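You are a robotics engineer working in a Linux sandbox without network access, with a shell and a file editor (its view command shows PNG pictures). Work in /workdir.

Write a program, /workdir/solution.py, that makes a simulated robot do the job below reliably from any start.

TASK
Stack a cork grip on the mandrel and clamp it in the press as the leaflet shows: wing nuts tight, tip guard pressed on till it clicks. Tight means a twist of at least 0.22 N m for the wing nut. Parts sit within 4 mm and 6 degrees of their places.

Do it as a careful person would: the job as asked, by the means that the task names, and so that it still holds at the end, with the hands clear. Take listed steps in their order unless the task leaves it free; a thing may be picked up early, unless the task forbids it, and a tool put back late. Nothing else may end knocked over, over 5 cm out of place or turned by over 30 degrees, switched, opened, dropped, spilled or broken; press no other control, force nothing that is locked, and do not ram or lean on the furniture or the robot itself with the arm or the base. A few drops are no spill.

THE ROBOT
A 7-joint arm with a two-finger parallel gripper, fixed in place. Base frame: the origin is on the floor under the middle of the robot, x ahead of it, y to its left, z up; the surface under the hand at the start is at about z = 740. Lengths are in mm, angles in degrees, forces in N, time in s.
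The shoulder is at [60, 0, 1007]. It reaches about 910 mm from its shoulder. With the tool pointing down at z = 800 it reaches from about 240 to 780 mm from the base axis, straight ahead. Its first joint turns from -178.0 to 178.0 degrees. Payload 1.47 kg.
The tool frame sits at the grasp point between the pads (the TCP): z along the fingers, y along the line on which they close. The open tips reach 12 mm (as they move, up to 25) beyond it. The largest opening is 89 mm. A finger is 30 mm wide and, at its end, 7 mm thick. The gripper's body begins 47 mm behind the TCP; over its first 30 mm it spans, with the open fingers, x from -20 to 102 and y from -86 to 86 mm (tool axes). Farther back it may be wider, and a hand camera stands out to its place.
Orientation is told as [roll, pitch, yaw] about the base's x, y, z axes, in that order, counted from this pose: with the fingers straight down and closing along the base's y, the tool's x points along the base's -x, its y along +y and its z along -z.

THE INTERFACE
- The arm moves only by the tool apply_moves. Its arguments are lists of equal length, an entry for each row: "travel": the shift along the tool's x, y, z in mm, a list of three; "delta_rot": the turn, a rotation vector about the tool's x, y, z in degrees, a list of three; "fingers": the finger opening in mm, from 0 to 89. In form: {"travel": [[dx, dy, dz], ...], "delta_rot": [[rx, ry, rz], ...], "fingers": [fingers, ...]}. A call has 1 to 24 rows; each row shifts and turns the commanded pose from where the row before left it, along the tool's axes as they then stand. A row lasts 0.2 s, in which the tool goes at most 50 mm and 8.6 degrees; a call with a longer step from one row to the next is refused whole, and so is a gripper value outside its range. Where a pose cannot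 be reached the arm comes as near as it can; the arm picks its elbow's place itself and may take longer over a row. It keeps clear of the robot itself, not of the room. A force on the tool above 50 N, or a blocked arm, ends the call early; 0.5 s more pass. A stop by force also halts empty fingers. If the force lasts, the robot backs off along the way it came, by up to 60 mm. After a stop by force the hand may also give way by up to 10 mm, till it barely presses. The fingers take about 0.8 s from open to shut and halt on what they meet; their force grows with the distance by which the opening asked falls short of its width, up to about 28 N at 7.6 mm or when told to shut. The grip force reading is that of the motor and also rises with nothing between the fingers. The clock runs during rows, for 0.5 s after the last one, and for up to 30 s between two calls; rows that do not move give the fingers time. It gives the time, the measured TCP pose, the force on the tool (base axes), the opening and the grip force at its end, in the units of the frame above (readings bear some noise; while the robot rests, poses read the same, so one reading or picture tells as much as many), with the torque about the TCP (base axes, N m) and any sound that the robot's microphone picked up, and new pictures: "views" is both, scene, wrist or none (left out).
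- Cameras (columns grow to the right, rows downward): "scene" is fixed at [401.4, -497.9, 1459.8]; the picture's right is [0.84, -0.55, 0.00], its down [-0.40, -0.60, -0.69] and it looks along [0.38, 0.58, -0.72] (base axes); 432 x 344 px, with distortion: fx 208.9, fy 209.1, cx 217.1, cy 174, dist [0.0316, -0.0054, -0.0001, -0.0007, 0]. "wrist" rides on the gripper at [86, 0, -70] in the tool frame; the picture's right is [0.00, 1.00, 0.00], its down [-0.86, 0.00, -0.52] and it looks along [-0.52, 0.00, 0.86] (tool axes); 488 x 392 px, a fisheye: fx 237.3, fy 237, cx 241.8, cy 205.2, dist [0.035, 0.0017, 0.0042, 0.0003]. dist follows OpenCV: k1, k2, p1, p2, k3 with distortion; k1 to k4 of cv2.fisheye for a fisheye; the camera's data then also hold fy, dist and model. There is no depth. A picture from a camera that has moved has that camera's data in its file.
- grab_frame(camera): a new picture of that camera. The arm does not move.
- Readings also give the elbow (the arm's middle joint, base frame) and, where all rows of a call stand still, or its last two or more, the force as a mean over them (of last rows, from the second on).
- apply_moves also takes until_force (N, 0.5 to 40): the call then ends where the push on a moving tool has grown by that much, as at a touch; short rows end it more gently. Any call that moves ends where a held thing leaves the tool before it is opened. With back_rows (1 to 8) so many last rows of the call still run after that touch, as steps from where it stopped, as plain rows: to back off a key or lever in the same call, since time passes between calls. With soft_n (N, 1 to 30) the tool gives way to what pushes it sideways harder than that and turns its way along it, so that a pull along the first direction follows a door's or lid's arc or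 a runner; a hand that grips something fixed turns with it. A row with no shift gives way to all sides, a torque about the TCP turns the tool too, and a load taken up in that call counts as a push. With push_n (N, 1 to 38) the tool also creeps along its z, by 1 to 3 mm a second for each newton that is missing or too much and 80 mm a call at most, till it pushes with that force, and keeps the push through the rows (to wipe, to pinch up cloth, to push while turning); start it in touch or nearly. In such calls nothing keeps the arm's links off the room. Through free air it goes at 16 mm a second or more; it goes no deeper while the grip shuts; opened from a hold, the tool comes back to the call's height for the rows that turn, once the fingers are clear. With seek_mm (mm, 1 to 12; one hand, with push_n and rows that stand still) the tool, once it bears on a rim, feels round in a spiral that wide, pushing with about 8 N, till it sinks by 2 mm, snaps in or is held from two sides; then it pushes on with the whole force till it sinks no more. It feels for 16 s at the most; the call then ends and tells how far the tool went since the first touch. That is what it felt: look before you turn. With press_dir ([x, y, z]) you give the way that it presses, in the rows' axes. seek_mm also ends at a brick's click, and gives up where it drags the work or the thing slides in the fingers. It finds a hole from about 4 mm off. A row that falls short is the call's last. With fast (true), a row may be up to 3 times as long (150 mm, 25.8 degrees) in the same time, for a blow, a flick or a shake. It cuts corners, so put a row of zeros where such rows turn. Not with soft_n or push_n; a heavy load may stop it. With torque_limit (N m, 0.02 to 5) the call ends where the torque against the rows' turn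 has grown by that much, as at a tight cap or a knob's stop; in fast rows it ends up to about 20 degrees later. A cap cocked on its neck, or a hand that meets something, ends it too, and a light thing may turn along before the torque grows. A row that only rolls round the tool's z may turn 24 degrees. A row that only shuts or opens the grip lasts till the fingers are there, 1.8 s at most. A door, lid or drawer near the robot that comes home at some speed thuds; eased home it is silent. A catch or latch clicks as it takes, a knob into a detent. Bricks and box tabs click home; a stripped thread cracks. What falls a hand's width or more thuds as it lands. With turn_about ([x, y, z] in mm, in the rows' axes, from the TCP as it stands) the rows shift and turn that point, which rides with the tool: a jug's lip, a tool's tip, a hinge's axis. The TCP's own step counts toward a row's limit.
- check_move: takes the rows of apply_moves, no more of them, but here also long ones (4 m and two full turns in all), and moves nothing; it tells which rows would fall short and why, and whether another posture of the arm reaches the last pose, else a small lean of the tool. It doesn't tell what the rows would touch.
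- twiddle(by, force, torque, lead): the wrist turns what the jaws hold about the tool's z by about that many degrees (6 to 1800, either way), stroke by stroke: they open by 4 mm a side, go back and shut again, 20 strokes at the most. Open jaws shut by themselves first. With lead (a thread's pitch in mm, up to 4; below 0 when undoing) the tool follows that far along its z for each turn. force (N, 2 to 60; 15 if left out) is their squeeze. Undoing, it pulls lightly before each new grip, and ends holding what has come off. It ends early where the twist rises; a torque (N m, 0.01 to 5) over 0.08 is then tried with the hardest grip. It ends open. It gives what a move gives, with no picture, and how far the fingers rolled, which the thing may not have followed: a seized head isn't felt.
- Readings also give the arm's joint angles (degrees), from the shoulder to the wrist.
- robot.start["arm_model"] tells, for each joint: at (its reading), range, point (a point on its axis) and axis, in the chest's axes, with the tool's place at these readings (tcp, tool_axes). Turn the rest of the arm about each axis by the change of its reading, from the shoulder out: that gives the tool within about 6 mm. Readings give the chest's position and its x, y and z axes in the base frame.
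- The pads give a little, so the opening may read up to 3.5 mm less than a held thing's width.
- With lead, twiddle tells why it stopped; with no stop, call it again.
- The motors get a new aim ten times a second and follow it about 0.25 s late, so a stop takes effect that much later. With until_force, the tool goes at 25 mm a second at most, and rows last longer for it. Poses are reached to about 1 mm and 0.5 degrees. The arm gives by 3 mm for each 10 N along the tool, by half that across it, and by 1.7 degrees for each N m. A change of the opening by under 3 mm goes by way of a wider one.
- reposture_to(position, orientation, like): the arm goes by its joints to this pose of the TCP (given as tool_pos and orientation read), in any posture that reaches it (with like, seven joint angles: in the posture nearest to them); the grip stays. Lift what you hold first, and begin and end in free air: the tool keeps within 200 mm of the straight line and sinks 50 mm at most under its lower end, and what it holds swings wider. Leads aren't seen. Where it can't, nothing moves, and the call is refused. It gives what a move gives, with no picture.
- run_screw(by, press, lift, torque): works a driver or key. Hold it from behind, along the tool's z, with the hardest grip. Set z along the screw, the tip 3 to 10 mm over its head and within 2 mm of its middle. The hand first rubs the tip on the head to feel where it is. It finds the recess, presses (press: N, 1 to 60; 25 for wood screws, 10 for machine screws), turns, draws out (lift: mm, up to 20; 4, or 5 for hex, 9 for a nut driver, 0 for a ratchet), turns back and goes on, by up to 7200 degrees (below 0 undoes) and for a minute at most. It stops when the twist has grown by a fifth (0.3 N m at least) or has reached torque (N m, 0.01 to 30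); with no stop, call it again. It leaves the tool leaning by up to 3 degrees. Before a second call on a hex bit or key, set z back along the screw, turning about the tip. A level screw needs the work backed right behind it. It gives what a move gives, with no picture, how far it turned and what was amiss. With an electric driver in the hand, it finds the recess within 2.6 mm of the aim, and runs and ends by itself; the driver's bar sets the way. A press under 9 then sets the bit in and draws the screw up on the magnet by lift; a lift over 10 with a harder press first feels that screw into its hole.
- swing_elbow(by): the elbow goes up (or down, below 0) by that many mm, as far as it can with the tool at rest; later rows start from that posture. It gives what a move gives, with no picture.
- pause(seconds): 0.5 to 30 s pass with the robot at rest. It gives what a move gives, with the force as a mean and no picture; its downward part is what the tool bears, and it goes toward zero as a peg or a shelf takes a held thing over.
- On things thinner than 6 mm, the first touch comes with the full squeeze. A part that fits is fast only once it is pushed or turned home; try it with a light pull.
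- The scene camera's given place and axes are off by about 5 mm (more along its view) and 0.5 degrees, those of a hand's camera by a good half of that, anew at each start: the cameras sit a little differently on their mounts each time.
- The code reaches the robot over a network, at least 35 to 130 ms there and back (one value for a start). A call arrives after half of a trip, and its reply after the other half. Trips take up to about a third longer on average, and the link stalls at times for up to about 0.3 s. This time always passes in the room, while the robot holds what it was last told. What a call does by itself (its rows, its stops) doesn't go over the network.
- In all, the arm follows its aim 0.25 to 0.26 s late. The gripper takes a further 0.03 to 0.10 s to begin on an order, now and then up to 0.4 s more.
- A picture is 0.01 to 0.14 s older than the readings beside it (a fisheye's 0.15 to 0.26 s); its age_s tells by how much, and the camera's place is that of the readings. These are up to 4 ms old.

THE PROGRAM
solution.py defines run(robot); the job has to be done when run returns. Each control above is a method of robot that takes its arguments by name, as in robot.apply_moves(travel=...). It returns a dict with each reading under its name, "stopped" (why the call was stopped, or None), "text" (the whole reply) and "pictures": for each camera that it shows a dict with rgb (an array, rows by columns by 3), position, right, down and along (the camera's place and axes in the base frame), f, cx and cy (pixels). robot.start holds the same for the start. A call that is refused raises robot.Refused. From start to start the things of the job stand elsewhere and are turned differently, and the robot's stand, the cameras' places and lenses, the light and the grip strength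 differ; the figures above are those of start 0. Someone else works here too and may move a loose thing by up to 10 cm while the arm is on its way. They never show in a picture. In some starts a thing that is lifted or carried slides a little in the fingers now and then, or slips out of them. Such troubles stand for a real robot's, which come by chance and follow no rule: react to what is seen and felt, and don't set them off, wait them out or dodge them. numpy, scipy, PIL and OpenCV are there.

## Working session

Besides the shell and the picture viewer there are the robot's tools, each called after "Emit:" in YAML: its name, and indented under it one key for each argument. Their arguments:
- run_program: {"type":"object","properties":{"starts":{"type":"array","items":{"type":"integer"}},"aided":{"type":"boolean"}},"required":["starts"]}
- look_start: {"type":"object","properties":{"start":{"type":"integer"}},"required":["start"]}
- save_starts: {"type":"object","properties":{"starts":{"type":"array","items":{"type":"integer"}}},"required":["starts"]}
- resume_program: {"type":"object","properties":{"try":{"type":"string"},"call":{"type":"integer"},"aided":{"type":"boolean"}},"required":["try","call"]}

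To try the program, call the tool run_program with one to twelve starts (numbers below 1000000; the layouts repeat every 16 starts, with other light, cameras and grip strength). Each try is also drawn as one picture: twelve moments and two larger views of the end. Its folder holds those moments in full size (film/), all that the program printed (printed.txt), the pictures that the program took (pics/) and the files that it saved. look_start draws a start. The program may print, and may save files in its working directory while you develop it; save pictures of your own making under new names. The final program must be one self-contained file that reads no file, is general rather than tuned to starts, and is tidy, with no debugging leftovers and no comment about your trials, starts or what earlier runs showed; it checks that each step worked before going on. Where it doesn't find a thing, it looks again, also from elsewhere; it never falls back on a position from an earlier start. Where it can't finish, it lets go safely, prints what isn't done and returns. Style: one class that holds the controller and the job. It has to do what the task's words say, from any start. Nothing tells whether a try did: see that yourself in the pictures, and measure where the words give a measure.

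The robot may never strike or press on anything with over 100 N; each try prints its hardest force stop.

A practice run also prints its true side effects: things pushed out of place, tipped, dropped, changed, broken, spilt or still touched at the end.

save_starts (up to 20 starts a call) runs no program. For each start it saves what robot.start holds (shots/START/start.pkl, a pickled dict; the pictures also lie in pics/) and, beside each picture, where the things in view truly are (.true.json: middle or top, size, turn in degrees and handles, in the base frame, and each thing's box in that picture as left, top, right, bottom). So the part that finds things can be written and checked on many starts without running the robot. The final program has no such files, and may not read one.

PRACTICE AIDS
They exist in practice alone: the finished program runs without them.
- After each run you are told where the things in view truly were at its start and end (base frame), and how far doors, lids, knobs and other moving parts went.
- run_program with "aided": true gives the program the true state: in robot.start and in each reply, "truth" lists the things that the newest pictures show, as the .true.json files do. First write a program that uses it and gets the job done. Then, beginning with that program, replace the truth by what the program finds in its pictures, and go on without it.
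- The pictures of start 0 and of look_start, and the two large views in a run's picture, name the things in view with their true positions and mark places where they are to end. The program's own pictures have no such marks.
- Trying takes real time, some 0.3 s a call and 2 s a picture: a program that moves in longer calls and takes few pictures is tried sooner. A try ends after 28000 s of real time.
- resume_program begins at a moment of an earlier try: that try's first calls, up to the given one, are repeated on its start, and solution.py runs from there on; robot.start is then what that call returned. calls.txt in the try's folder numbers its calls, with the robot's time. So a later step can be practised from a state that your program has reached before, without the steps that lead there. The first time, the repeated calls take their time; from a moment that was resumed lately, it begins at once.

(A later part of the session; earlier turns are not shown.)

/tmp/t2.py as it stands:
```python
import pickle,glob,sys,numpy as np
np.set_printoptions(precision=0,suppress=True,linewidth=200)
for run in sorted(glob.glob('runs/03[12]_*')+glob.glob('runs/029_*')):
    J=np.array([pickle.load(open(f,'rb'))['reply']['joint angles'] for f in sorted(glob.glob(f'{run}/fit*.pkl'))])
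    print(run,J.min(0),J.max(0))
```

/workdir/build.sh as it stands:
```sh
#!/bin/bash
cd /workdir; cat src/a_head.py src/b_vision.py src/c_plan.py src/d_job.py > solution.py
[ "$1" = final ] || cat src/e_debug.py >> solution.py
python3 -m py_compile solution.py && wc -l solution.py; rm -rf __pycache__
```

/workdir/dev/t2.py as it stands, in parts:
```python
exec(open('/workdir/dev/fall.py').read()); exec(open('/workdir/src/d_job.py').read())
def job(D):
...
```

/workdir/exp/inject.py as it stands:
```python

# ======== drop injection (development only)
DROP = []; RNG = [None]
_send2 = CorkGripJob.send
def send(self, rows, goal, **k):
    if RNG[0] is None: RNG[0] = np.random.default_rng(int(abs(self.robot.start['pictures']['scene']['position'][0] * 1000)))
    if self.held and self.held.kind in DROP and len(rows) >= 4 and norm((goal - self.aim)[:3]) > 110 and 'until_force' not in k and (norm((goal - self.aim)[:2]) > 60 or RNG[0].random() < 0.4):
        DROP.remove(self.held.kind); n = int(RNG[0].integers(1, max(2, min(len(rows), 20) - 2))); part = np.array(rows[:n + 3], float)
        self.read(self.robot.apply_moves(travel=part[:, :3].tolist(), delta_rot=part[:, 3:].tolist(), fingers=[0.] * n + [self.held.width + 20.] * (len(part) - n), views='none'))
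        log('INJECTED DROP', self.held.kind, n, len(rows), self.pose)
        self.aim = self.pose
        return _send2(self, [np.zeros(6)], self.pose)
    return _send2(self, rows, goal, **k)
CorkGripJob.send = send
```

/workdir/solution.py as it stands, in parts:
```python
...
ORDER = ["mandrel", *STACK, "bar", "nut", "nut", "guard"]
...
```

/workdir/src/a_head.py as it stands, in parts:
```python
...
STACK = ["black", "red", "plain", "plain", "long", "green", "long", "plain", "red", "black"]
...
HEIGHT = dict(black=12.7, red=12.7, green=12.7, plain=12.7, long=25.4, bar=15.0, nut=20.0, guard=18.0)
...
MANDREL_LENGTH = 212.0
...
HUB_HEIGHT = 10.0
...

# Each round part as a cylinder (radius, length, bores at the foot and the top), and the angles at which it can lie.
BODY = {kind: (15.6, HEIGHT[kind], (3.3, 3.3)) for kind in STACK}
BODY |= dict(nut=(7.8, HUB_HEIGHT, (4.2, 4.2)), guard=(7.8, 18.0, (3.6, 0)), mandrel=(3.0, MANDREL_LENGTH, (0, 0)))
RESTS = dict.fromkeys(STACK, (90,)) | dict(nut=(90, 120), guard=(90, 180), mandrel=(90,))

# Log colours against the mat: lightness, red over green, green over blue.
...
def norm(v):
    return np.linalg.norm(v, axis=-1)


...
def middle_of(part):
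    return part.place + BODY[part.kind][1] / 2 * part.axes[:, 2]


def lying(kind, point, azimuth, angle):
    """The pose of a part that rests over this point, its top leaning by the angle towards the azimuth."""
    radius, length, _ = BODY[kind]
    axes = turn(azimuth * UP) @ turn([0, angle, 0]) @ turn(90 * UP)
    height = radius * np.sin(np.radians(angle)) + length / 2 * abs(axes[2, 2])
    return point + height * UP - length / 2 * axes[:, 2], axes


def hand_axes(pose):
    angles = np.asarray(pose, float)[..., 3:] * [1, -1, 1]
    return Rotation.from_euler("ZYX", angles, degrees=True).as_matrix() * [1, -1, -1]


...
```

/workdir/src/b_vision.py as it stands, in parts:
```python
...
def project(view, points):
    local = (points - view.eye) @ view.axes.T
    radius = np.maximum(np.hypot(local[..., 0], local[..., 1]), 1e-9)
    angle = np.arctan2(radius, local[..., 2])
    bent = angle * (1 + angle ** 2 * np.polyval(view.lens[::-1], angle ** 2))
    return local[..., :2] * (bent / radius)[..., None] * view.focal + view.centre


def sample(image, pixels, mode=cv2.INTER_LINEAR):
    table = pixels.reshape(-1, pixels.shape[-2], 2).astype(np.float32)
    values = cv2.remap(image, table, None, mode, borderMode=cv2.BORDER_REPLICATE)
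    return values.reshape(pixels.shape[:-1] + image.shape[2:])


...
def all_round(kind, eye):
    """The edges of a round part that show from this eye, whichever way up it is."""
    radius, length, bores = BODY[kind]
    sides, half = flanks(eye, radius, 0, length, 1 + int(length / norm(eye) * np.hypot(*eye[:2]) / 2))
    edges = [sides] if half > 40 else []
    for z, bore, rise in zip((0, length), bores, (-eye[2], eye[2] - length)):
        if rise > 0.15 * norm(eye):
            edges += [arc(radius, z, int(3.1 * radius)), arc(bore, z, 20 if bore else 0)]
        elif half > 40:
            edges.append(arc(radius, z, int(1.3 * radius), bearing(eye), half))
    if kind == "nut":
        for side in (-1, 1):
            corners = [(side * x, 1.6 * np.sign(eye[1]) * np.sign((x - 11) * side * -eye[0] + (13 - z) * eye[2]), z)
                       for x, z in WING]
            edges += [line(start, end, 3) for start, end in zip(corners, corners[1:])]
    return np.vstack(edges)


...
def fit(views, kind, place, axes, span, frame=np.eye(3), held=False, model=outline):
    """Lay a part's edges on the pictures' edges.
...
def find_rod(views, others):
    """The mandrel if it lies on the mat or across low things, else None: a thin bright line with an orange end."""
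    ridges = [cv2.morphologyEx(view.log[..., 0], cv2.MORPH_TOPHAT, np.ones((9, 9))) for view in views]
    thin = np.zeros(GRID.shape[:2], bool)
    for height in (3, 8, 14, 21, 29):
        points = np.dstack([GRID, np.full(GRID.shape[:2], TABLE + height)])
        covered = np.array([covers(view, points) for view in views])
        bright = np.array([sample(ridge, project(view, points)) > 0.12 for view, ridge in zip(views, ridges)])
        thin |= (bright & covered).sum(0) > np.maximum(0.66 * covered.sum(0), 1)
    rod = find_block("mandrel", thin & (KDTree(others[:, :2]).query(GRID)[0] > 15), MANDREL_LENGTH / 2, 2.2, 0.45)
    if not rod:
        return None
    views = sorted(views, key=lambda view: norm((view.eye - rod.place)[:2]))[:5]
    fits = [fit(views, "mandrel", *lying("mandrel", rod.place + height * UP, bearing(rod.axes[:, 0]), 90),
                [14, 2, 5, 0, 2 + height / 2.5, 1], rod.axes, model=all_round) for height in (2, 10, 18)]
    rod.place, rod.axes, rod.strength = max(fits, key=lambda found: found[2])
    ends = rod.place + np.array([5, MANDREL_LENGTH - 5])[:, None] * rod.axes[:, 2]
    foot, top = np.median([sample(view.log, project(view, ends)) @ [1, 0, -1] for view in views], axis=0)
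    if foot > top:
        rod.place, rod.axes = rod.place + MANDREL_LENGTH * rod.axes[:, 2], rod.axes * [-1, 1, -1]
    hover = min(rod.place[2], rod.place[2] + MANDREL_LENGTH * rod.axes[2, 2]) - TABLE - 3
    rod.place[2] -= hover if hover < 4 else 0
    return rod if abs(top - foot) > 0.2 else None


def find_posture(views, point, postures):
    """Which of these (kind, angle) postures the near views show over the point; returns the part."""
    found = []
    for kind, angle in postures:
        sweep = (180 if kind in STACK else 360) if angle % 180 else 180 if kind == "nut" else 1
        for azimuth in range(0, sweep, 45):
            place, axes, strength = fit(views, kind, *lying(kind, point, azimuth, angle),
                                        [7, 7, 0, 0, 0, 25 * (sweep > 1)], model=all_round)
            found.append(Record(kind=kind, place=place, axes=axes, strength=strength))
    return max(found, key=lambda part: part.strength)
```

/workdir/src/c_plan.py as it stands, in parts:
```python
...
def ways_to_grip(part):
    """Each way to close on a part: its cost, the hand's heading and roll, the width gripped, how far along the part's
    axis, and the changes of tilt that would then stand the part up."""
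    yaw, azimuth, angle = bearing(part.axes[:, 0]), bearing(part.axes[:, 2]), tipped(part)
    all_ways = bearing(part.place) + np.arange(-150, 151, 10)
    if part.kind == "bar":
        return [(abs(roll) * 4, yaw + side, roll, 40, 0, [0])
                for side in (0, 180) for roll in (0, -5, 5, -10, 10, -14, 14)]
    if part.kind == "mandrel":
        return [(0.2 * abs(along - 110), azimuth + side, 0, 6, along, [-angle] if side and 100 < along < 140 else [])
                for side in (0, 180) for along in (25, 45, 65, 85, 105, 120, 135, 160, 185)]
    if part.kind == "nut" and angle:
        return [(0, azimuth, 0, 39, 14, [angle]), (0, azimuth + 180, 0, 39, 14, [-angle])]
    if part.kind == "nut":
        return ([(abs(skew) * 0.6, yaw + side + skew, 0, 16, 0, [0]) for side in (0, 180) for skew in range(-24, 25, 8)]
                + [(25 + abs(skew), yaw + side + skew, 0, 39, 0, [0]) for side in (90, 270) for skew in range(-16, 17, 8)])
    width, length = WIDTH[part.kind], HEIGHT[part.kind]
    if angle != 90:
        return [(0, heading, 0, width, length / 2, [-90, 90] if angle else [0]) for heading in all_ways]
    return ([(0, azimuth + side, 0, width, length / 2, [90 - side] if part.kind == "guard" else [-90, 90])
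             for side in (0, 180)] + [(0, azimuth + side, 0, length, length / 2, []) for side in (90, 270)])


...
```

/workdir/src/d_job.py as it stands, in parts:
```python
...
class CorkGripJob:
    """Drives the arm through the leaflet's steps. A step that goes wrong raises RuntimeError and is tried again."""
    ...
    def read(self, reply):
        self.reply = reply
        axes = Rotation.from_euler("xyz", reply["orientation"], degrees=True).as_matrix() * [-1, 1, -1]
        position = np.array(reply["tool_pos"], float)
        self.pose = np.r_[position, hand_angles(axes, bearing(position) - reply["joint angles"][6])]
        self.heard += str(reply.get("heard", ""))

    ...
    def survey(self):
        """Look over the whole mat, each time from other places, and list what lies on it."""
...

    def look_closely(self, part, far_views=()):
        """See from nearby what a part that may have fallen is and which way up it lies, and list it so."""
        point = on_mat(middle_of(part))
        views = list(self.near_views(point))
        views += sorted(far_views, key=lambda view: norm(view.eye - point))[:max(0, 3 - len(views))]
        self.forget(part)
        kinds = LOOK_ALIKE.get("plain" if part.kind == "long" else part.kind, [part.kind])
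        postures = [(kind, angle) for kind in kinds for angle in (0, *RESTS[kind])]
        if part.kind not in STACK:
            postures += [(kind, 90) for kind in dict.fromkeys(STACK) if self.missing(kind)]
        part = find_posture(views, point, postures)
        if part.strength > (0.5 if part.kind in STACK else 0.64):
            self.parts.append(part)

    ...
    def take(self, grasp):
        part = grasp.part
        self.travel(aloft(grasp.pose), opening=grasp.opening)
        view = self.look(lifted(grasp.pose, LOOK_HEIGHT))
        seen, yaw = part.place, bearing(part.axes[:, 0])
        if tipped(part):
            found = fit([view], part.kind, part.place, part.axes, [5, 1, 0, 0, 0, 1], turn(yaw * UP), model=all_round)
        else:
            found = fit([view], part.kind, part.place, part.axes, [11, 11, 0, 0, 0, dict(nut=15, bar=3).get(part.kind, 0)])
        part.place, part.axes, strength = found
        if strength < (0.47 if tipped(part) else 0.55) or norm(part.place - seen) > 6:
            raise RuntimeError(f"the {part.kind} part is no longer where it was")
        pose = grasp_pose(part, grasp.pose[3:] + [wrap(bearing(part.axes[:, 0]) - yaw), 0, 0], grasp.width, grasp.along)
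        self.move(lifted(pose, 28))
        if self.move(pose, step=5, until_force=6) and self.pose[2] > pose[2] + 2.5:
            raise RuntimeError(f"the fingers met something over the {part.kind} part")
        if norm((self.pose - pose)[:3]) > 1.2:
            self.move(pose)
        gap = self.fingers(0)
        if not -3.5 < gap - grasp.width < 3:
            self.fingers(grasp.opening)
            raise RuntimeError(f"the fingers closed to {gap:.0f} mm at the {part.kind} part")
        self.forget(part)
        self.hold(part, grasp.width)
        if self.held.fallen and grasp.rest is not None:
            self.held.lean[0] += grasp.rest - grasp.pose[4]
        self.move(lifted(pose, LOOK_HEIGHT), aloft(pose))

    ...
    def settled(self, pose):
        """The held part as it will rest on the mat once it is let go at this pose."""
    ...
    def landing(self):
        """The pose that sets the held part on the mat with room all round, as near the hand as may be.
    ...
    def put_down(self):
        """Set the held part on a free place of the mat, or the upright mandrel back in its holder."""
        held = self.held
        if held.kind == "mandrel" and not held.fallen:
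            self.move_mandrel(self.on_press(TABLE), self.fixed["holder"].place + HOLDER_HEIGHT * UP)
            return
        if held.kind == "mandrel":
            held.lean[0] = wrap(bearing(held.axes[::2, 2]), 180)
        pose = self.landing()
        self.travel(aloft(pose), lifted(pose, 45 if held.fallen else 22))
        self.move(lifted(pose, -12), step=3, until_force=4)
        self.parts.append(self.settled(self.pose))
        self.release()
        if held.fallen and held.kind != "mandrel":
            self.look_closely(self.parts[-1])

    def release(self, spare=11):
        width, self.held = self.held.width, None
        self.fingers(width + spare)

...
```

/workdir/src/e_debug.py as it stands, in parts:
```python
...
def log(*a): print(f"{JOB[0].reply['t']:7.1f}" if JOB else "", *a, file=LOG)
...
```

```bash
cd /workdir && python3 - <<'P'
import re
def sub(p,a,b):
    s=open(p).read(); assert s.count(a)==1,(p,a,s.count(a)); open(p,'w').write(s.replace(a,b))
sub('src/a_head.py','''# Each round part as a cylinder (radius, length, bores at the foot and the top), and the angles at which it can lie.
BODY = {kind: (15.6, HEIGHT[kind], (3.3, 3.3)) for kind in STACK}
BODY |= dict(nut=(7.8, HUB_HEIGHT, (4.2, 4.2)), guard=(7.8, 18.0, (3.6, 0)), mandrel=(3.0, MANDREL_LENGTH, (0, 0)))
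RESTS = dict.fromkeys(STACK, (90,)) | dict(nut=(90, 120), guard=(90, 180), mandrel=(90,))
''','''# Each round part as a cylinder (radius, length, radius of a bore right through), and the angles at which it can lie.
BODY = {kind: (15.6, HEIGHT[kind], 3.3) for kind in STACK}
BODY |= dict(nut=(7.8, HUB_HEIGHT, 4.2), guard=(7.8, HEIGHT["guard"], 0), mandrel=(3.0, MANDREL_LENGTH, 0))
RESTS = dict.fromkeys(BODY, (90,)) | dict(nut=(90, 120))
''')
sub('src/a_head.py','''def hand_axes(pose):''','''def turn_over(part):
    part.place, part.axes = 2 * middle_of(part) - part.place, part.axes * [-1, 1, -1]


def hand_axes(pose):''')
sub('src/b_vision.py','radius, length, bores = BODY[kind]','radius, length, bore = BODY[kind]')
sub('src/b_vision.py','for z, bore, rise in zip((0, length), bores, (-eye[2], eye[2] - length)):','for z, rise in ((0, -eye[2]), (length, eye[2] - length)):')
sub('src/b_vision.py','''        rod.place, rod.axes = rod.place + MANDREL_LENGTH * rod.axes[:, 2], rod.axes * [-1, 1, -1]
''','''        turn_over(rod)
''')
s=open('src/b_vision.py').read()
s=s[:s.index('def find_posture')]+'''def hollowness(views, centre, outward):
    """How much darker the middle of a guard's end face shows than its rim, or None if no view shows that face."""
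    depths = []
    for view in views:
        if (view.eye - centre) @ outward > 0.15 * norm(view.eye - centre):
            across = np.cross(outward, view.eye - centre)
            points = centre + np.linspace(-2, 2, 9)[:, None, None] * outward
            points = points + np.array([-5.2, -1.2, 0, 1.2, 5.2])[:, None] * across / norm(across)
            red = sample(view.log[..., 0], project(view, points), cv2.INTER_CUBIC)
            depths.append((red[:, [0, 4]].min(1) - red[:, 1:4].mean(1)).max())
    return max(depths, default=None)


def find_posture(views, point, postures):
    """Which of these (kind, angle) postures the near views show over the point; returns the part."""
    found = []
    for kind, angle in postures:
        sweep = 180 * ((kind == "nut") + (angle > 0))
        for azimuth in range(0, sweep + (not sweep), 45):
            place, axes, strength = fit(views, kind, *lying(kind, point, azimuth, angle),
                                        [7, 7, 0, 0, 0, 25 * (sweep > 0)], model=all_round)
            found.append(Record(kind=kind, place=place, axes=axes, strength=strength))
    part = max(found, key=lambda part: part.strength)
    if part.kind == "guard":
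        foot, top = (hollowness(views, middle_of(part) + way * HEIGHT["guard"] / 2, way) or 0.15
                     for way in (-part.axes[:, 2], part.axes[:, 2]))
        if top > foot:
            turn_over(part)
    return part
'''
open('src/b_vision.py','w').write(s)
sub('src/c_plan.py','''        return [(0, azimuth, 0, 39, 14, [angle]), (0, azimuth + 180, 0, 39, 14, [-angle])]
''','''        return ([(0, azimuth, 0, 39, 14, [angle]), (0, azimuth + 180, 0, 39, 14, [-angle])]
                + [(60, azimuth + side, 0, 20, 8, []) for side in (90, 270)])
''')
sub('src/d_job.py','''        self.parts.append(self.settled(self.pose))
        self.release()
        if held.fallen and held.kind != "mandrel":
            self.look_closely(self.parts[-1])
''','''        part = self.settled(self.pose)
        self.release()
        if held.fallen:
            self.survey()
        else:
            self.parts.append(part)
''')
sub('src/d_job.py','def look_closely(self, part, far_views=()):','def look_closely(self, part, far_views):')
P
grep -n "forget\|look_closely" src/d_job.py; cat dev/t2.py
```

```text
134:            self.look_closely(part, views)
149:    def look_closely(self, part, far_views):
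154:        self.forget(part)
163:    def forget(self, part):
242:        self.forget(part)
exec(open('/workdir/dev/fall.py').read()); exec(open('/workdir/src/d_job.py').read())
def job(D):
    j=CorkGripJob.__new__(CorkGripJob); j.fixed=D['fixed']; j.placed=0; j.held=None
    parts,j.others=read_map(D['V'],j.fixed); j.parts=[]
    for o in D['T']:
        if o['kind'] in BODY and o['tilt'] in(0,180): j.parts.append(Record(kind=o['kind'],place=np.r_[o['centre'][:2],TABLE],axes=turn(o['yaw']*UP)))
        if o['kind']=='bar': j.parts.append(Record(kind='bar',place=np.r_[o['centre'][:2],TABLE],axes=turn(o['yaw']*UP)))
    return j
def sim(j,part,log):
    j.parts.append(part)
    for r in range(4):
        t=time.time(); g=plan_grasp(part,j.obstacles(but=part))
        if not g: log.append('NONE'); j.forget(part); return False
        j.forget(part); j.pose=g.pose.copy(); j.hold(part,g.width)
        log.append(f"[sw{wrap(g.pose[3]-bearing(g.pose)):.0f} t{g.pose[4]:.0f} w{g.width:.0f} a{g.along:.0f} rest{g.rest} c{g.cost:.0f}")
        if part.kind=='mandrel' and g.rest is not None: log.append(''); return True
        if g.rest is not None: j.held.lean[0]=g.rest
        if part.kind=='mandrel': j.held.lean[0]=wrap(bearing(j.held.axes[::2,2]),180)
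        pose=j.landing(); j.pose=pose; q=Record(kind=part.kind,place=j.foot(),axes=hand_axes(pose)@j.held.axes)
        log.append(f"->{pose[:2].round()} sw{wrap(pose[3]-bearing(pose)):.0f} tip{tipped(q):.0f} {time.time()-t:.1f}s]")
        if g.rest is not None and tipped(part)<150: return True
        p,a=lying(part.kind,np.r_[middle_of(q)[:2],TABLE],bearing(q.axes[:,2]),90 if g.rest is not None or part.kind=='mandrel' else tipped(part)); part=Record(kind=part.kind,place=p,axes=a); j.parts.append(part)
    j.forget(part); return False
if __name__=='__main__':
  rng=np.random.default_rng(1); N={}
  for f in sorted(glob.glob('/workdir/runs/037_*/fall.pkl')):
    D=fall(f); j=job(D); r=find_rod(D['V'],j.others); log=[]; print(f[-16:-9],sim(j,r,log),*log)
    for kind,ang in (('long',90),('guard',90),('guard',180),('nut',120),('mandrel',90))*6:
        while True:
            p=np.r_[rng.uniform([400,-300],[780,300]),TABLE]
            pl,ax=lying(kind,p,rng.uniform(0,360),ang)
            if KDTree(j.obstacles()[:,:2]).query(surface(Record(kind=kind,place=pl,axes=ax))[:,:2])[0].min()>3: break
        log=[]; ok=sim(j,Record(kind=kind,place=pl,axes=ax),log); N.setdefault((kind,ang),[]).append((ok,len(log)//2))
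        if not ok : print('   ',kind,ang,p[:2].round(),ok,*log)
  print({k:(np.mean([a for a,b in v]),np.mean([b for a,b in v])) for k,v in N.items()})
```

```bash
cd /workdir && python3 - <<'P'
def sub(p,a,b):
    s=open(p).read(); assert s.count(a)==1,(p,a,s.count(a)); open(p,'w').write(s.replace(a,b))
sub('src/b_vision.py','''"""How much darker the middle of a guard's end face shows than its rim, or None if no view shows that face."""''','''"""How much darker the middle of a guard's end face shows than its rim; middling if no view shows that face."""''')
sub('src/b_vision.py','default=None)','default=0.15)')
sub('src/b_vision.py',', way) or 0.15\n',', way)\n')
P
time python3 dev/t2.py | tail -12
```

```text
_start0 True [sw58 t25 w6 a105 rest-60.3 c13 
    guard 90 [ 760. -113.] False NONETraceback (most recent call last):
  File "/workdir/dev/t2.py", line 33, in <module>
    log=[]; ok=sim(j,Record(kind=kind,place=pl,axes=ax),log); N.setdefault((kind,ang),[]).append((ok,len(log)//2))
               ~~~^^^^^^^^^^^^^^^^^^^^^^^^^^^^^^^^^^^^^^^^^^
  File "/workdir/dev/t2.py", line 19, in sim
    pose=j.landing(); j.pose=pose; q=Record(kind=part.kind,place=j.foot(),axes=hand_axes(pose)@j.held.axes)
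  File "<string>", line 323, in landing
RuntimeError: there is no free place on the mat

real	0m8.683s
user	0m8.523s
sys	0m0.397s
```

```bash
cd /workdir && python3 - <<'P'
s=open('dev/t2.py').read()
s=s.replace("        pose=j.landing(); j.pose=pose;","        try: pose=j.landing()\n        except RuntimeError: log.append('NOLANDING'); return False\n        j.pose=pose;")
open('dev/t2.py','w').write(s)
P
time python3 dev/t2.py | tail -22
```

```text
_start0 True [sw58 t25 w6 a105 rest-60.3 c13 
    guard 90 [ 760. -113.] False NONE
    nut 120 [ 572. -220.] False [sw77 t45 w20 a8 restNone c259 NOLANDING
    nut 120 [674. 201.] False NONE
start10 True [sw67 t29 w6 a120 rest-61.2 c24 
    nut 120 [ 413. -188.] False NONE
_start2 True [sw34 t29 w6 a105 rest-61.400000000000006 c14 
_start3 True [sw92 t0 w6 a65 restNone c112 ->[523. 203.] sw-97 tip90 0.3s] [sw-101 t29 w6 a105 rest-61.0 c17 
_start6 True [sw92 t29 w6 a105 rest-60.400000000000006 c17 
{('long', 90): (np.float64(1.0), np.float64(1.1)), ('guard', 90): (np.float64(0.9666666666666667), np.float64(1.2)), ('guard', 180): (np.float64(1.0), np.float64(2.033333333333333)), ('nut', 120): (np.float64(0.9), np.float64(1.4333333333333333)), ('mandrel', 90): (np.float64(1.0), np.float64(1.3))}
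real	1m6.845s
user	1m7.078s
sys	0m0.544s
```

```bash
cd /workdir && python3 - <<'P'
def sub(p,a,b):
    s=open(p).read(); assert s.count(a)==1,(p,a,s.count(a)); open(p,'w').write(s.replace(a,b))
sub('src/d_job.py','''        if self.held.fallen and grasp.rest is not None:
            self.held.lean[0] += grasp.rest - grasp.pose[4]
''','''        if self.held.fallen:
            self.held.lean[0] = np.clip(pose[4], -25, 25) if grasp.rest is None else grasp.rest
''')
P
cat > exp/short.py <<'P'

# ======== shortened job for recovery tests (development only)
PROBE = False
ORDER[:] = ["mandrel", "long", "nut", "nut", "guard"]
CorkGripJob.clamp = lambda self: None
CorkGripJob.guard_sits = lambda self: 'snap' in self.heard
CorkGripJob.fetch_awkward_parts = lambda self: None
DROP += ["mandrel", "nut", "nut", "guard"]
P
./build.sh && cat exp/inject.py exp/short.py >> solution.py && python3 -m py_compile solution.py; rm -rf __pycache__
```

```text
1505 solution.py
```

Emit:
run_program:
  starts: [4,5,6,7,8,9,10,11]
  aided: true

```text
start 4: the program ran to its end; ended at 639 s after 265 calls; force stops 0; side effects: grip guard is still touched; picture: runs/040_start4/film.png
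truly, at the start (base frame, mm): steel mandrel middle [731.0, 198.0, 851.0], turned 90.0 degrees; black cork ring middle [737.0, 54.0, 746.0], turned 54.0 degrees; red cork ring middle [609.0, 200.0, 746.0], turned 84.0 degrees; plain cork ring middle [705.0, 390.0, 746.0], turned 18.0 degrees; plain cork ring middle [501.0, -72.0, 746.0], turned 166.0 degrees; long cork ring middle [558.0, 409.0, 753.0], turned -69.0 degrees; green cork ring middle [540.0, 213.0, 746.0], turned 66.0 degrees; long cork ring middle [829.0, 320.0, 753.0], turned 61.0 degrees; plain cork ring middle [695.0, 298.0, 746.0], turned -13.0 degrees; red cork ring middle [585.0, -374.0, 746.0], turned 138.0 degrees; black cork ring middle [709.0, -29.0, 746.0], turned -108.0 degrees; press bar middle [692.0, -193.0, 747.0], turned 100.0 degrees; wing nut middle [494.0, 20.0, 750.0], turned -98.0 degrees; wing nut middle [529.0, -128.0, 750.0], turned 69.0 degrees; tip guard middle [620.0, -147.0, 749.0], turned 85.0 degrees
truly, at the end (base frame, mm): steel mandrel middle [600.0, 30.0, 849.0], turned 104.0 degrees; black cork ring middle [737.0, 54.0, 746.0], turned 54.0 degrees; red cork ring middle [609.0, 200.0, 746.0], turned 84.0 degrees; plain cork ring middle [705.0, 390.0, 746.0], turned 18.0 degrees; plain cork ring middle [501.0, -72.0, 746.0], turned 166.0 degrees; long cork ring middle [600.0, 30.0, 778.0], turned -109.0 degrees; green cork ring middle [540.0, 213.0, 746.0], turned 66.0 degrees; long cork ring middle [829.0, 320.0, 753.0], turned 61.0 degrees; plain cork ring middle [695.0, 298.0, 746.0], turned -13.0 degrees; red cork ring middle [585.0, -374.0, 746.0], turned 138.0 degrees; black cork ring middle [709.0, -29.0, 746.0], turned -108.0 degrees; press bar middle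 [692.0, -193.0, 747.0], turned 100.0 degrees; wing nut middle [600.0, 90.0, 950.0], turned 179.0 degrees; wing nut middle [600.0, -30.0, 950.0], turned 180.0 degrees; tip guard middle [148.0, 1.0, 748.0], turned -148.0 degrees
mandrel: the mandrel left the fingers
nut: the nut left the fingers
nut: the nut left the fingers
guard: the fingers closed to 0 mm at the guard part
guard: the guard left the fingers
guard: no guard part is in sight
guard: no guard part is in sight
guard: no guard part is in sight
guard: no guard part is in sight
guard: no guard part is in sight
Stopped (gave up at: guard). Not done: guard.
real 682

start 5: the program ran to its end; ended at 242 s after 100 calls; force stops 0; side effects: grip mandrel is still touched; picture: runs/040_start5/film.png
truly, at the start (base frame, mm): steel mandrel middle [731.0, 98.0, 851.0], turned 90.0 degrees; black cork ring middle [494.0, 293.0, 746.0], turned 136.0 degrees; red cork ring middle [589.0, -390.0, 746.0], turned -65.0 degrees; plain cork ring middle [711.0, 209.0, 746.0], turned 126.0 degrees; plain cork ring middle [674.0, -176.0, 746.0], turned -110.0 degrees; long cork ring middle [638.0, 165.0, 753.0], turned 15.0 degrees; green cork ring middle [799.0, -84.0, 746.0], turned 0.0 degrees; long cork ring middle [735.0, -34.0, 753.0], turned -71.0 degrees; plain cork ring middle [499.0, 83.0, 746.0], turned -154.0 degrees; red cork ring middle [536.0, -294.0, 746.0], turned -171.0 degrees; black cork ring middle [788.0, 151.0, 746.0], turned -66.0 degrees; press bar middle [405.0, -162.0, 747.0], turned 133.0 degrees; wing nut middle [492.0, 17.0, 750.0], turned 110.0 degrees; wing nut middle [712.0, -117.0, 750.0], turned -58.0 degrees
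truly, at the end (base frame, mm): steel mandrel middle [590.0, 1.0, 1075.0], turned 73.0 degrees; black cork ring middle [494.0, 293.0, 746.0], turned 136.0 degrees; red cork ring middle [589.0, -390.0, 746.0], turned -65.0 degrees; plain cork ring middle [711.0, 209.0, 746.0], turned 126.0 degrees; plain cork ring middle [674.0, -176.0, 746.0], turned -110.0 degrees; long cork ring middle [638.0, 165.0, 753.0], turned 15.0 degrees; green cork ring middle [799.0, -84.0, 746.0], turned 0.0 degrees; long cork ring middle [735.0, -34.0, 753.0], turned -71.0 degrees; plain cork ring middle [499.0, 83.0, 746.0], turned -154.0 degrees; red cork ring middle [536.0, -294.0, 746.0], turned -171.0 degrees; black cork ring middle [788.0, 151.0, 746.0], turned -66.0 degrees; press bar middle [405.0, -162.0, 747.0], turned 133.0 degrees; wing nut middle [492.0, 17.0, 750.0], turned 110.0 degrees; wing nut middle [712.0, -117.0, 750.0], turned -58.0 degrees; tip guard middle [658.0, -111.0, 749.0], turned 131.0 degrees
mandrel: the mandrel left the fingers
mandrel: the mandrel is not in its holder
mandrel: it found no way there; nothing moved
mandrel: it found no way there; nothing moved
mandrel: it found no way there; nothing moved
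mandrel: it found no way there; nothing moved
mandrel: it found no way there; nothing moved
Stopped (gave up at: mandrel). Not done: mandrel, long, nut, nut, tightening, guard.
withdrawing: it found no way there; nothing moved
withdrawing: it found no way there; nothing moved
withdrawing: it found no way there; nothing moved
real 273

start 6: the program ran to its end; ended at 760 s after 319 calls; force stops 0; side effects: none; picture: runs/040_start6/film.png
truly, at the start (base frame, mm): steel mandrel middle [731.0, 198.0, 851.0], turned 90.0 degrees; black cork ring middle [779.0, 76.0, 746.0], turned 164.0 degrees; red cork ring middle [418.0, 28.0, 746.0], turned -140.0 degrees; plain cork ring middle [529.0, -41.0, 746.0], turned 139.0 degrees; plain cork ring middle [482.0, 19.0, 746.0], turned 24.0 degrees; long cork ring middle [328.0, 239.0, 753.0], turned 63.0 degrees; green cork ring middle [635.0, -399.0, 746.0], turned 61.0 degrees; long cork ring middle [680.0, 351.0, 753.0], turned -70.0 degrees; plain cork ring middle [418.0, 159.0, 746.0], turned 41.0 degrees; red cork ring middle [703.0, -166.0, 746.0], turned -170.0 degrees; black cork ring middle [718.0, 106.0, 746.0], turned -94.0 degrees; press bar middle [433.0, -272.0, 747.0], turned 110.0 degrees; wing nut middle [564.0, 365.0, 750.0], turned 174.0 degrees; wing nut middle [688.0, -8.0, 750.0], turned 20.0 degrees; tip guard middle [534.0, -316.0, 749.0], turned -23.0 degrees
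truly, at the end (base frame, mm): steel mandrel middle [600.0, 30.0, 849.0], turned 97.0 degrees; black cork ring middle [779.0, 76.0, 746.0], turned 164.0 degrees; red cork ring middle [418.0, 28.0, 746.0], turned -140.0 degrees; plain cork ring middle [529.0, -41.0, 746.0], turned 139.0 degrees; plain cork ring middle [482.0, 19.0, 746.0], turned 24.0 degrees; long cork ring middle [600.0, 30.0, 778.0], turned 19.0 degrees; green cork ring middle [635.0, -399.0, 746.0], turned 61.0 degrees; long cork ring middle [680.0, 351.0, 753.0], turned -70.0 degrees; plain cork ring middle [418.0, 159.0, 746.0], turned 41.0 degrees; red cork ring middle [703.0, -166.0, 746.0], turned -170.0 degrees; black cork ring middle [718.0, 106.0, 746.0], turned -94.0 degrees; press bar middle [433.0, -272.0, 747.0], turned 110.0 degrees; wing nut middle [600.0, -30.0, 950.0], turned -10.0 degrees; wing nut middle [600.0, 90.0, 950.0], turned 0.0 degrees; tip guard middle [600.0, 30.0, 952.0], turned 21.0 degrees
mandrel: the mandrel left the fingers
nut: the nut left the fingers
nut: the nut left the fingers
guard: the guard left the fingers
Done: the grip is stacked and clamped, and the tip guard is on.
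real 744

start 7: the program ran to its end; ended at 857 s after 368 calls; force stops 0; side effects: none; picture: runs/040_start7/film.png
truly, at the start (base frame, mm): steel mandrel middle [731.0, 248.0, 851.0], turned 90.0 degrees; black cork ring middle [510.0, 84.0, 746.0], turned 156.0 degrees; red cork ring middle [511.0, 158.0, 746.0], turned 82.0 degrees; plain cork ring middle [569.0, 374.0, 746.0], turned -27.0 degrees; plain cork ring middle [522.0, 13.0, 746.0], turned 166.0 degrees; long cork ring middle [661.0, 252.0, 753.0], turned -159.0 degrees; green cork ring middle [791.0, 163.0, 746.0], turned 94.0 degrees; long cork ring middle [529.0, 218.0, 753.0], turned -38.0 degrees; plain cork ring middle [694.0, 152.0, 746.0], turned 44.0 degrees; red cork ring middle [462.0, -30.0, 746.0], turned -103.0 degrees; black cork ring middle [723.0, -29.0, 746.0], turned 62.0 degrees; press bar middle [520.0, -181.0, 747.0], turned 89.0 degrees; wing nut middle [603.0, 287.0, 750.0], turned -139.0 degrees; wing nut middle [605.0, -70.0, 750.0], turned 157.0 degrees; tip guard middle [456.0, 127.0, 749.0], turned 141.0 degrees
truly, at the end (base frame, mm): steel mandrel middle [600.0, 80.0, 849.0], turned 96.0 degrees; black cork ring middle [510.0, 84.0, 746.0], turned 156.0 degrees; red cork ring middle [511.0, 158.0, 746.0], turned 82.0 degrees; plain cork ring middle [569.0, 374.0, 746.0], turned -27.0 degrees; plain cork ring middle [522.0, 13.0, 746.0], turned 166.0 degrees; long cork ring middle [661.0, 252.0, 753.0], turned -159.0 degrees; green cork ring middle [791.0, 163.0, 746.0], turned 94.0 degrees; long cork ring middle [600.0, 80.0, 778.0], turned -61.0 degrees; plain cork ring middle [694.0, 152.0, 746.0], turned 44.0 degrees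; red cork ring middle [462.0, -30.0, 746.0], turned -103.0 degrees; black cork ring middle [723.0, -29.0, 746.0], turned 62.0 degrees; press bar middle [520.0, -181.0, 747.0], turned 89.0 degrees; wing nut middle [600.0, 140.0, 950.0], turned -72.0 degrees; wing nut middle [600.0, 20.0, 950.0], turned 180.0 degrees; tip guard middle [472.0, 130.0, 748.0], turned 93.0 degrees
mandrel: the mandrel left the fingers
nut: the nut left the fingers
nut: the nut left the fingers
guard: the guard left the fingers
guard: no guard part is in sight
guard: no guard part is in sight
guard: no guard part is in sight
guard: no guard part is in sight
guard: no guard part is in sight
guard: no guard part is in sight
Stopped (gave up at: guard). Not done: guard.
real 822

start 8: the program ran to its end; ended at 760 s after 312 calls; force stops 0; side effects: none; picture: runs/040_start8/film.png
truly, at the start (base frame, mm): steel mandrel middle [731.0, 198.0, 851.0], turned 90.0 degrees; black cork ring middle [562.0, 269.0, 746.0], turned 78.0 degrees; red cork ring middle [615.0, -367.0, 746.0], turned -162.0 degrees; plain cork ring middle [628.0, 293.0, 746.0], turned -74.0 degrees; plain cork ring middle [528.0, 59.0, 746.0], turned 166.0 degrees; long cork ring middle [512.0, -42.0, 753.0], turned -8.0 degrees; green cork ring middle [594.0, -245.0, 746.0], turned -55.0 degrees; long cork ring middle [650.0, 180.0, 753.0], turned 2.0 degrees; plain cork ring middle [764.0, 309.0, 746.0], turned -79.0 degrees; red cork ring middle [654.0, -243.0, 746.0], turned 149.0 degrees; black cork ring middle [540.0, 176.0, 746.0], turned -147.0 degrees; press bar middle [527.0, -301.0, 747.0], turned 92.0 degrees; wing nut middle [861.0, 36.0, 750.0], turned -154.0 degrees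; wing nut middle [445.0, -195.0, 750.0], turned -142.0 degrees; tip guard middle [665.0, -331.0, 749.0], turned 94.0 degrees
truly, at the end (base frame, mm): steel mandrel middle [600.0, 30.0, 849.0], turned 57.0 degrees; black cork ring middle [562.0, 269.0, 746.0], turned 78.0 degrees; red cork ring middle [615.0, -367.0, 746.0], turned -162.0 degrees; plain cork ring middle [628.0, 293.0, 746.0], turned -74.0 degrees; plain cork ring middle [528.0, 59.0, 746.0], turned 166.0 degrees; long cork ring middle [491.0, -48.0, 753.0], turned 56.0 degrees; green cork ring middle [594.0, -245.0, 746.0], turned -55.0 degrees; long cork ring middle [600.0, 30.0, 778.0], turned -24.0 degrees; plain cork ring middle [764.0, 309.0, 746.0], turned -79.0 degrees; red cork ring middle [654.0, -243.0, 746.0], turned 149.0 degrees; black cork ring middle [540.0, 176.0, 746.0], turned -147.0 degrees; press bar middle [527.0, -301.0, 747.0], turned 92.0 degrees; wing nut middle [600.0, 90.0, 950.0], turned 4.0 degrees; tip guard middle [665.0, -331.0, 749.0], turned 94.0 degrees
mandrel: the mandrel left the fingers
nut: the nut left the fingers
nut: the nut left the fingers
nut: no nut part is within reach
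nut: no nut part is within reach
nut: no nut part is within reach
nut: no nut part is within reach
nut: no nut part is within reach
nut: no nut part is within reach
nut: no nut part is within reach
Stopped (gave up at: nut). Not done: nut, tightening, guard.
real 752

start 9: the program ran to its end; ended at 978 s after 428 calls; force stops 0; side effects: none; picture: runs/040_start9/film.png
truly, at the start (base frame, mm): steel mandrel middle [731.0, 148.0, 851.0], turned 90.0 degrees; black cork ring middle [474.0, 299.0, 746.0], turned 47.0 degrees; red cork ring middle [736.0, -362.0, 746.0], turned 13.0 degrees; plain cork ring middle [474.0, -134.0, 746.0], turned 176.0 degrees; plain cork ring middle [418.0, 90.0, 746.0], turned 92.0 degrees; long cork ring middle [491.0, 195.0, 753.0], turned -9.0 degrees; green cork ring middle [536.0, -188.0, 746.0], turned -138.0 degrees; long cork ring middle [749.0, 40.0, 753.0], turned -118.0 degrees; plain cork ring middle [540.0, 383.0, 746.0], turned 88.0 degrees; red cork ring middle [652.0, -362.0, 746.0], turned 119.0 degrees; black cork ring middle [806.0, -23.0, 746.0], turned 1.0 degrees; press bar middle [718.0, -139.0, 747.0], turned 66.0 degrees; wing nut middle [570.0, 171.0, 750.0], turned -53.0 degrees; wing nut middle [434.0, -444.0, 750.0], turned 137.0 degrees; tip guard middle [736.0, -25.0, 749.0], turned -42.0 degrees
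truly, at the end (base frame, mm): steel mandrel middle [600.0, -20.0, 849.0], turned -37.0 degrees; black cork ring middle [474.0, 299.0, 746.0], turned 47.0 degrees; red cork ring middle [736.0, -362.0, 746.0], turned 13.0 degrees; plain cork ring middle [474.0, -134.0, 746.0], turned 176.0 degrees; plain cork ring middle [418.0, 90.0, 746.0], turned 92.0 degrees; long cork ring middle [600.0, -20.0, 778.0], turned -32.0 degrees; green cork ring middle [536.0, -188.0, 746.0], turned -138.0 degrees; long cork ring middle [749.0, 40.0, 753.0], turned -118.0 degrees; plain cork ring middle [540.0, 383.0, 746.0], turned 88.0 degrees; red cork ring middle [652.0, -362.0, 746.0], turned 119.0 degrees; black cork ring middle [806.0, -23.0, 746.0], turned 1.0 degrees; press bar middle [718.0, -139.0, 747.0], turned 66.0 degrees; wing nut middle [618.0, 119.0, 748.0], turned 40.0 degrees; wing nut middle [527.0, -179.0, 763.0], turned 160.0 degrees; tip guard middle [736.0, -25.0, 749.0], turned -42.0 degrees
mandrel: the mandrel left the fingers
mandrel: the mandrel does not go into its holder
mandrel: the mandrel left the fingers
nut: the nut left the fingers
nut: the nut left the fingers
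nut: the fingers closed to 0 mm at the nut part
nut: the fingers closed to 0 mm at the nut part
nut: the fingers closed to 0 mm at the nut part
nut: the fingers closed to 10 mm at the nut part
nut: the nut left the fingers
Stopped (gave up at: nut). Not done: nut, nut, tightening, guard.
real 927

start 10: the program ran to its end; ended at 761 s after 337 calls; force stops 0; side effects: none; picture: runs/040_start10/film.png
truly, at the start (base frame, mm): steel mandrel middle [731.0, 48.0, 851.0], turned 90.0 degrees; black cork ring middle [806.0, -77.0, 746.0], turned -10.0 degrees; red cork ring middle [663.0, -153.0, 746.0], turned 91.0 degrees; plain cork ring middle [804.0, 260.0, 746.0], turned 67.0 degrees; plain cork ring middle [754.0, -202.0, 746.0], turned 75.0 degrees; long cork ring middle [745.0, -32.0, 753.0], turned 55.0 degrees; green cork ring middle [400.0, -40.0, 746.0], turned 164.0 degrees; long cork ring middle [515.0, 16.0, 753.0], turned 2.0 degrees; plain cork ring middle [505.0, 116.0, 746.0], turned 156.0 degrees; red cork ring middle [471.0, -407.0, 746.0], turned 71.0 degrees; black cork ring middle [483.0, -86.0, 746.0], turned 140.0 degrees; press bar middle [431.0, -235.0, 747.0], turned -7.0 degrees; wing nut middle [591.0, 210.0, 750.0], turned -35.0 degrees; wing nut middle [578.0, -314.0, 750.0], turned 44.0 degrees; tip guard middle [504.0, -455.0, 749.0], turned -49.0 degrees
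truly, at the end (base frame, mm): steel mandrel middle [602.0, -120.0, 849.0], turned 142.0 degrees; black cork ring middle [806.0, -77.0, 746.0], turned -10.0 degrees; red cork ring middle [663.0, -153.0, 746.0], turned 91.0 degrees; plain cork ring middle [804.0, 260.0, 746.0], turned 67.0 degrees; plain cork ring middle [754.0, -202.0, 746.0], turned 75.0 degrees; long cork ring middle [745.0, -32.0, 753.0], turned 55.0 degrees; green cork ring middle [400.0, -40.0, 746.0], turned 164.0 degrees; long cork ring middle [600.0, -120.0, 778.0], turned -1.0 degrees; plain cork ring middle [505.0, 116.0, 746.0], turned 156.0 degrees; red cork ring middle [471.0, -407.0, 746.0], turned 71.0 degrees; black cork ring middle [483.0, -86.0, 746.0], turned 140.0 degrees; press bar middle [431.0, -235.0, 747.0], turned -7.0 degrees; wing nut middle [600.0, -180.0, 950.0], turned 8.0 degrees; wing nut middle [600.0, -60.0, 950.0], turned 0.0 degrees; tip guard middle [604.0, -120.0, 952.0], turned -25.0 degrees
mandrel: the mandrel left the fingers
nut: the nut left the fingers
nut: the nut left the fingers
nut: the nut left the fingers
guard: the guard left the fingers
Done: the grip is stacked and clamped, and the tip guard is on.
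real 755

start 11: the program ran to its end; ended at 720 s after 310 calls; force stops 0; side effects: none; picture: runs/040_start11/film.png
truly, at the start (base frame, mm): steel mandrel middle [731.0, 98.0, 851.0], turned 90.0 degrees; black cork ring middle [404.0, 17.0, 746.0], turned -104.0 degrees; red cork ring middle [725.0, -216.0, 746.0], turned 133.0 degrees; plain cork ring middle [530.0, -169.0, 746.0], turned 124.0 degrees; plain cork ring middle [484.0, -74.0, 746.0], turned 61.0 degrees; long cork ring middle [586.0, 246.0, 753.0], turned -139.0 degrees; green cork ring middle [498.0, 32.0, 746.0], turned 11.0 degrees; long cork ring middle [635.0, 131.0, 753.0], turned 112.0 degrees; plain cork ring middle [751.0, 299.0, 746.0], turned 80.0 degrees; red cork ring middle [518.0, -490.0, 746.0], turned -31.0 degrees; black cork ring middle [798.0, 180.0, 746.0], turned 13.0 degrees; press bar middle [644.0, -406.0, 747.0], turned 86.0 degrees; wing nut middle [726.0, -59.0, 750.0], turned -128.0 degrees; wing nut middle [461.0, -392.0, 750.0], turned -81.0 degrees; tip guard middle [609.0, -245.0, 749.0], turned 99.0 degrees
truly, at the end (base frame, mm): steel mandrel middle [600.0, -70.0, 849.0], turned 97.0 degrees; black cork ring middle [404.0, 17.0, 746.0], turned -104.0 degrees; red cork ring middle [725.0, -216.0, 746.0], turned 133.0 degrees; plain cork ring middle [530.0, -169.0, 746.0], turned 124.0 degrees; plain cork ring middle [484.0, -74.0, 746.0], turned 61.0 degrees; long cork ring middle [600.0, -70.0, 778.0], turned -169.0 degrees; green cork ring middle [498.0, 32.0, 746.0], turned 11.0 degrees; long cork ring middle [635.0, 131.0, 753.0], turned 112.0 degrees; plain cork ring middle [751.0, 299.0, 746.0], turned 80.0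 degrees; red cork ring middle [518.0, -490.0, 746.0], turned -31.0 degrees; black cork ring middle [798.0, 180.0, 746.0], turned 13.0 degrees; press bar middle [644.0, -406.0, 747.0], turned 86.0 degrees; wing nut middle [600.0, -10.0, 950.0], turned 180.0 degrees; wing nut middle [600.0, -130.0, 950.0], turned 180.0 degrees; tip guard middle [600.0, -70.0, 952.0], turned 122.0 degrees
mandrel: the mandrel left the fingers
mandrel: the mandrel left the fingers
nut: the nut left the fingers
nut: the nut left the fingers
guard: the guard left the fingers
Done: the grip is stacked and clamped, and the tip guard is on.
real 706
```

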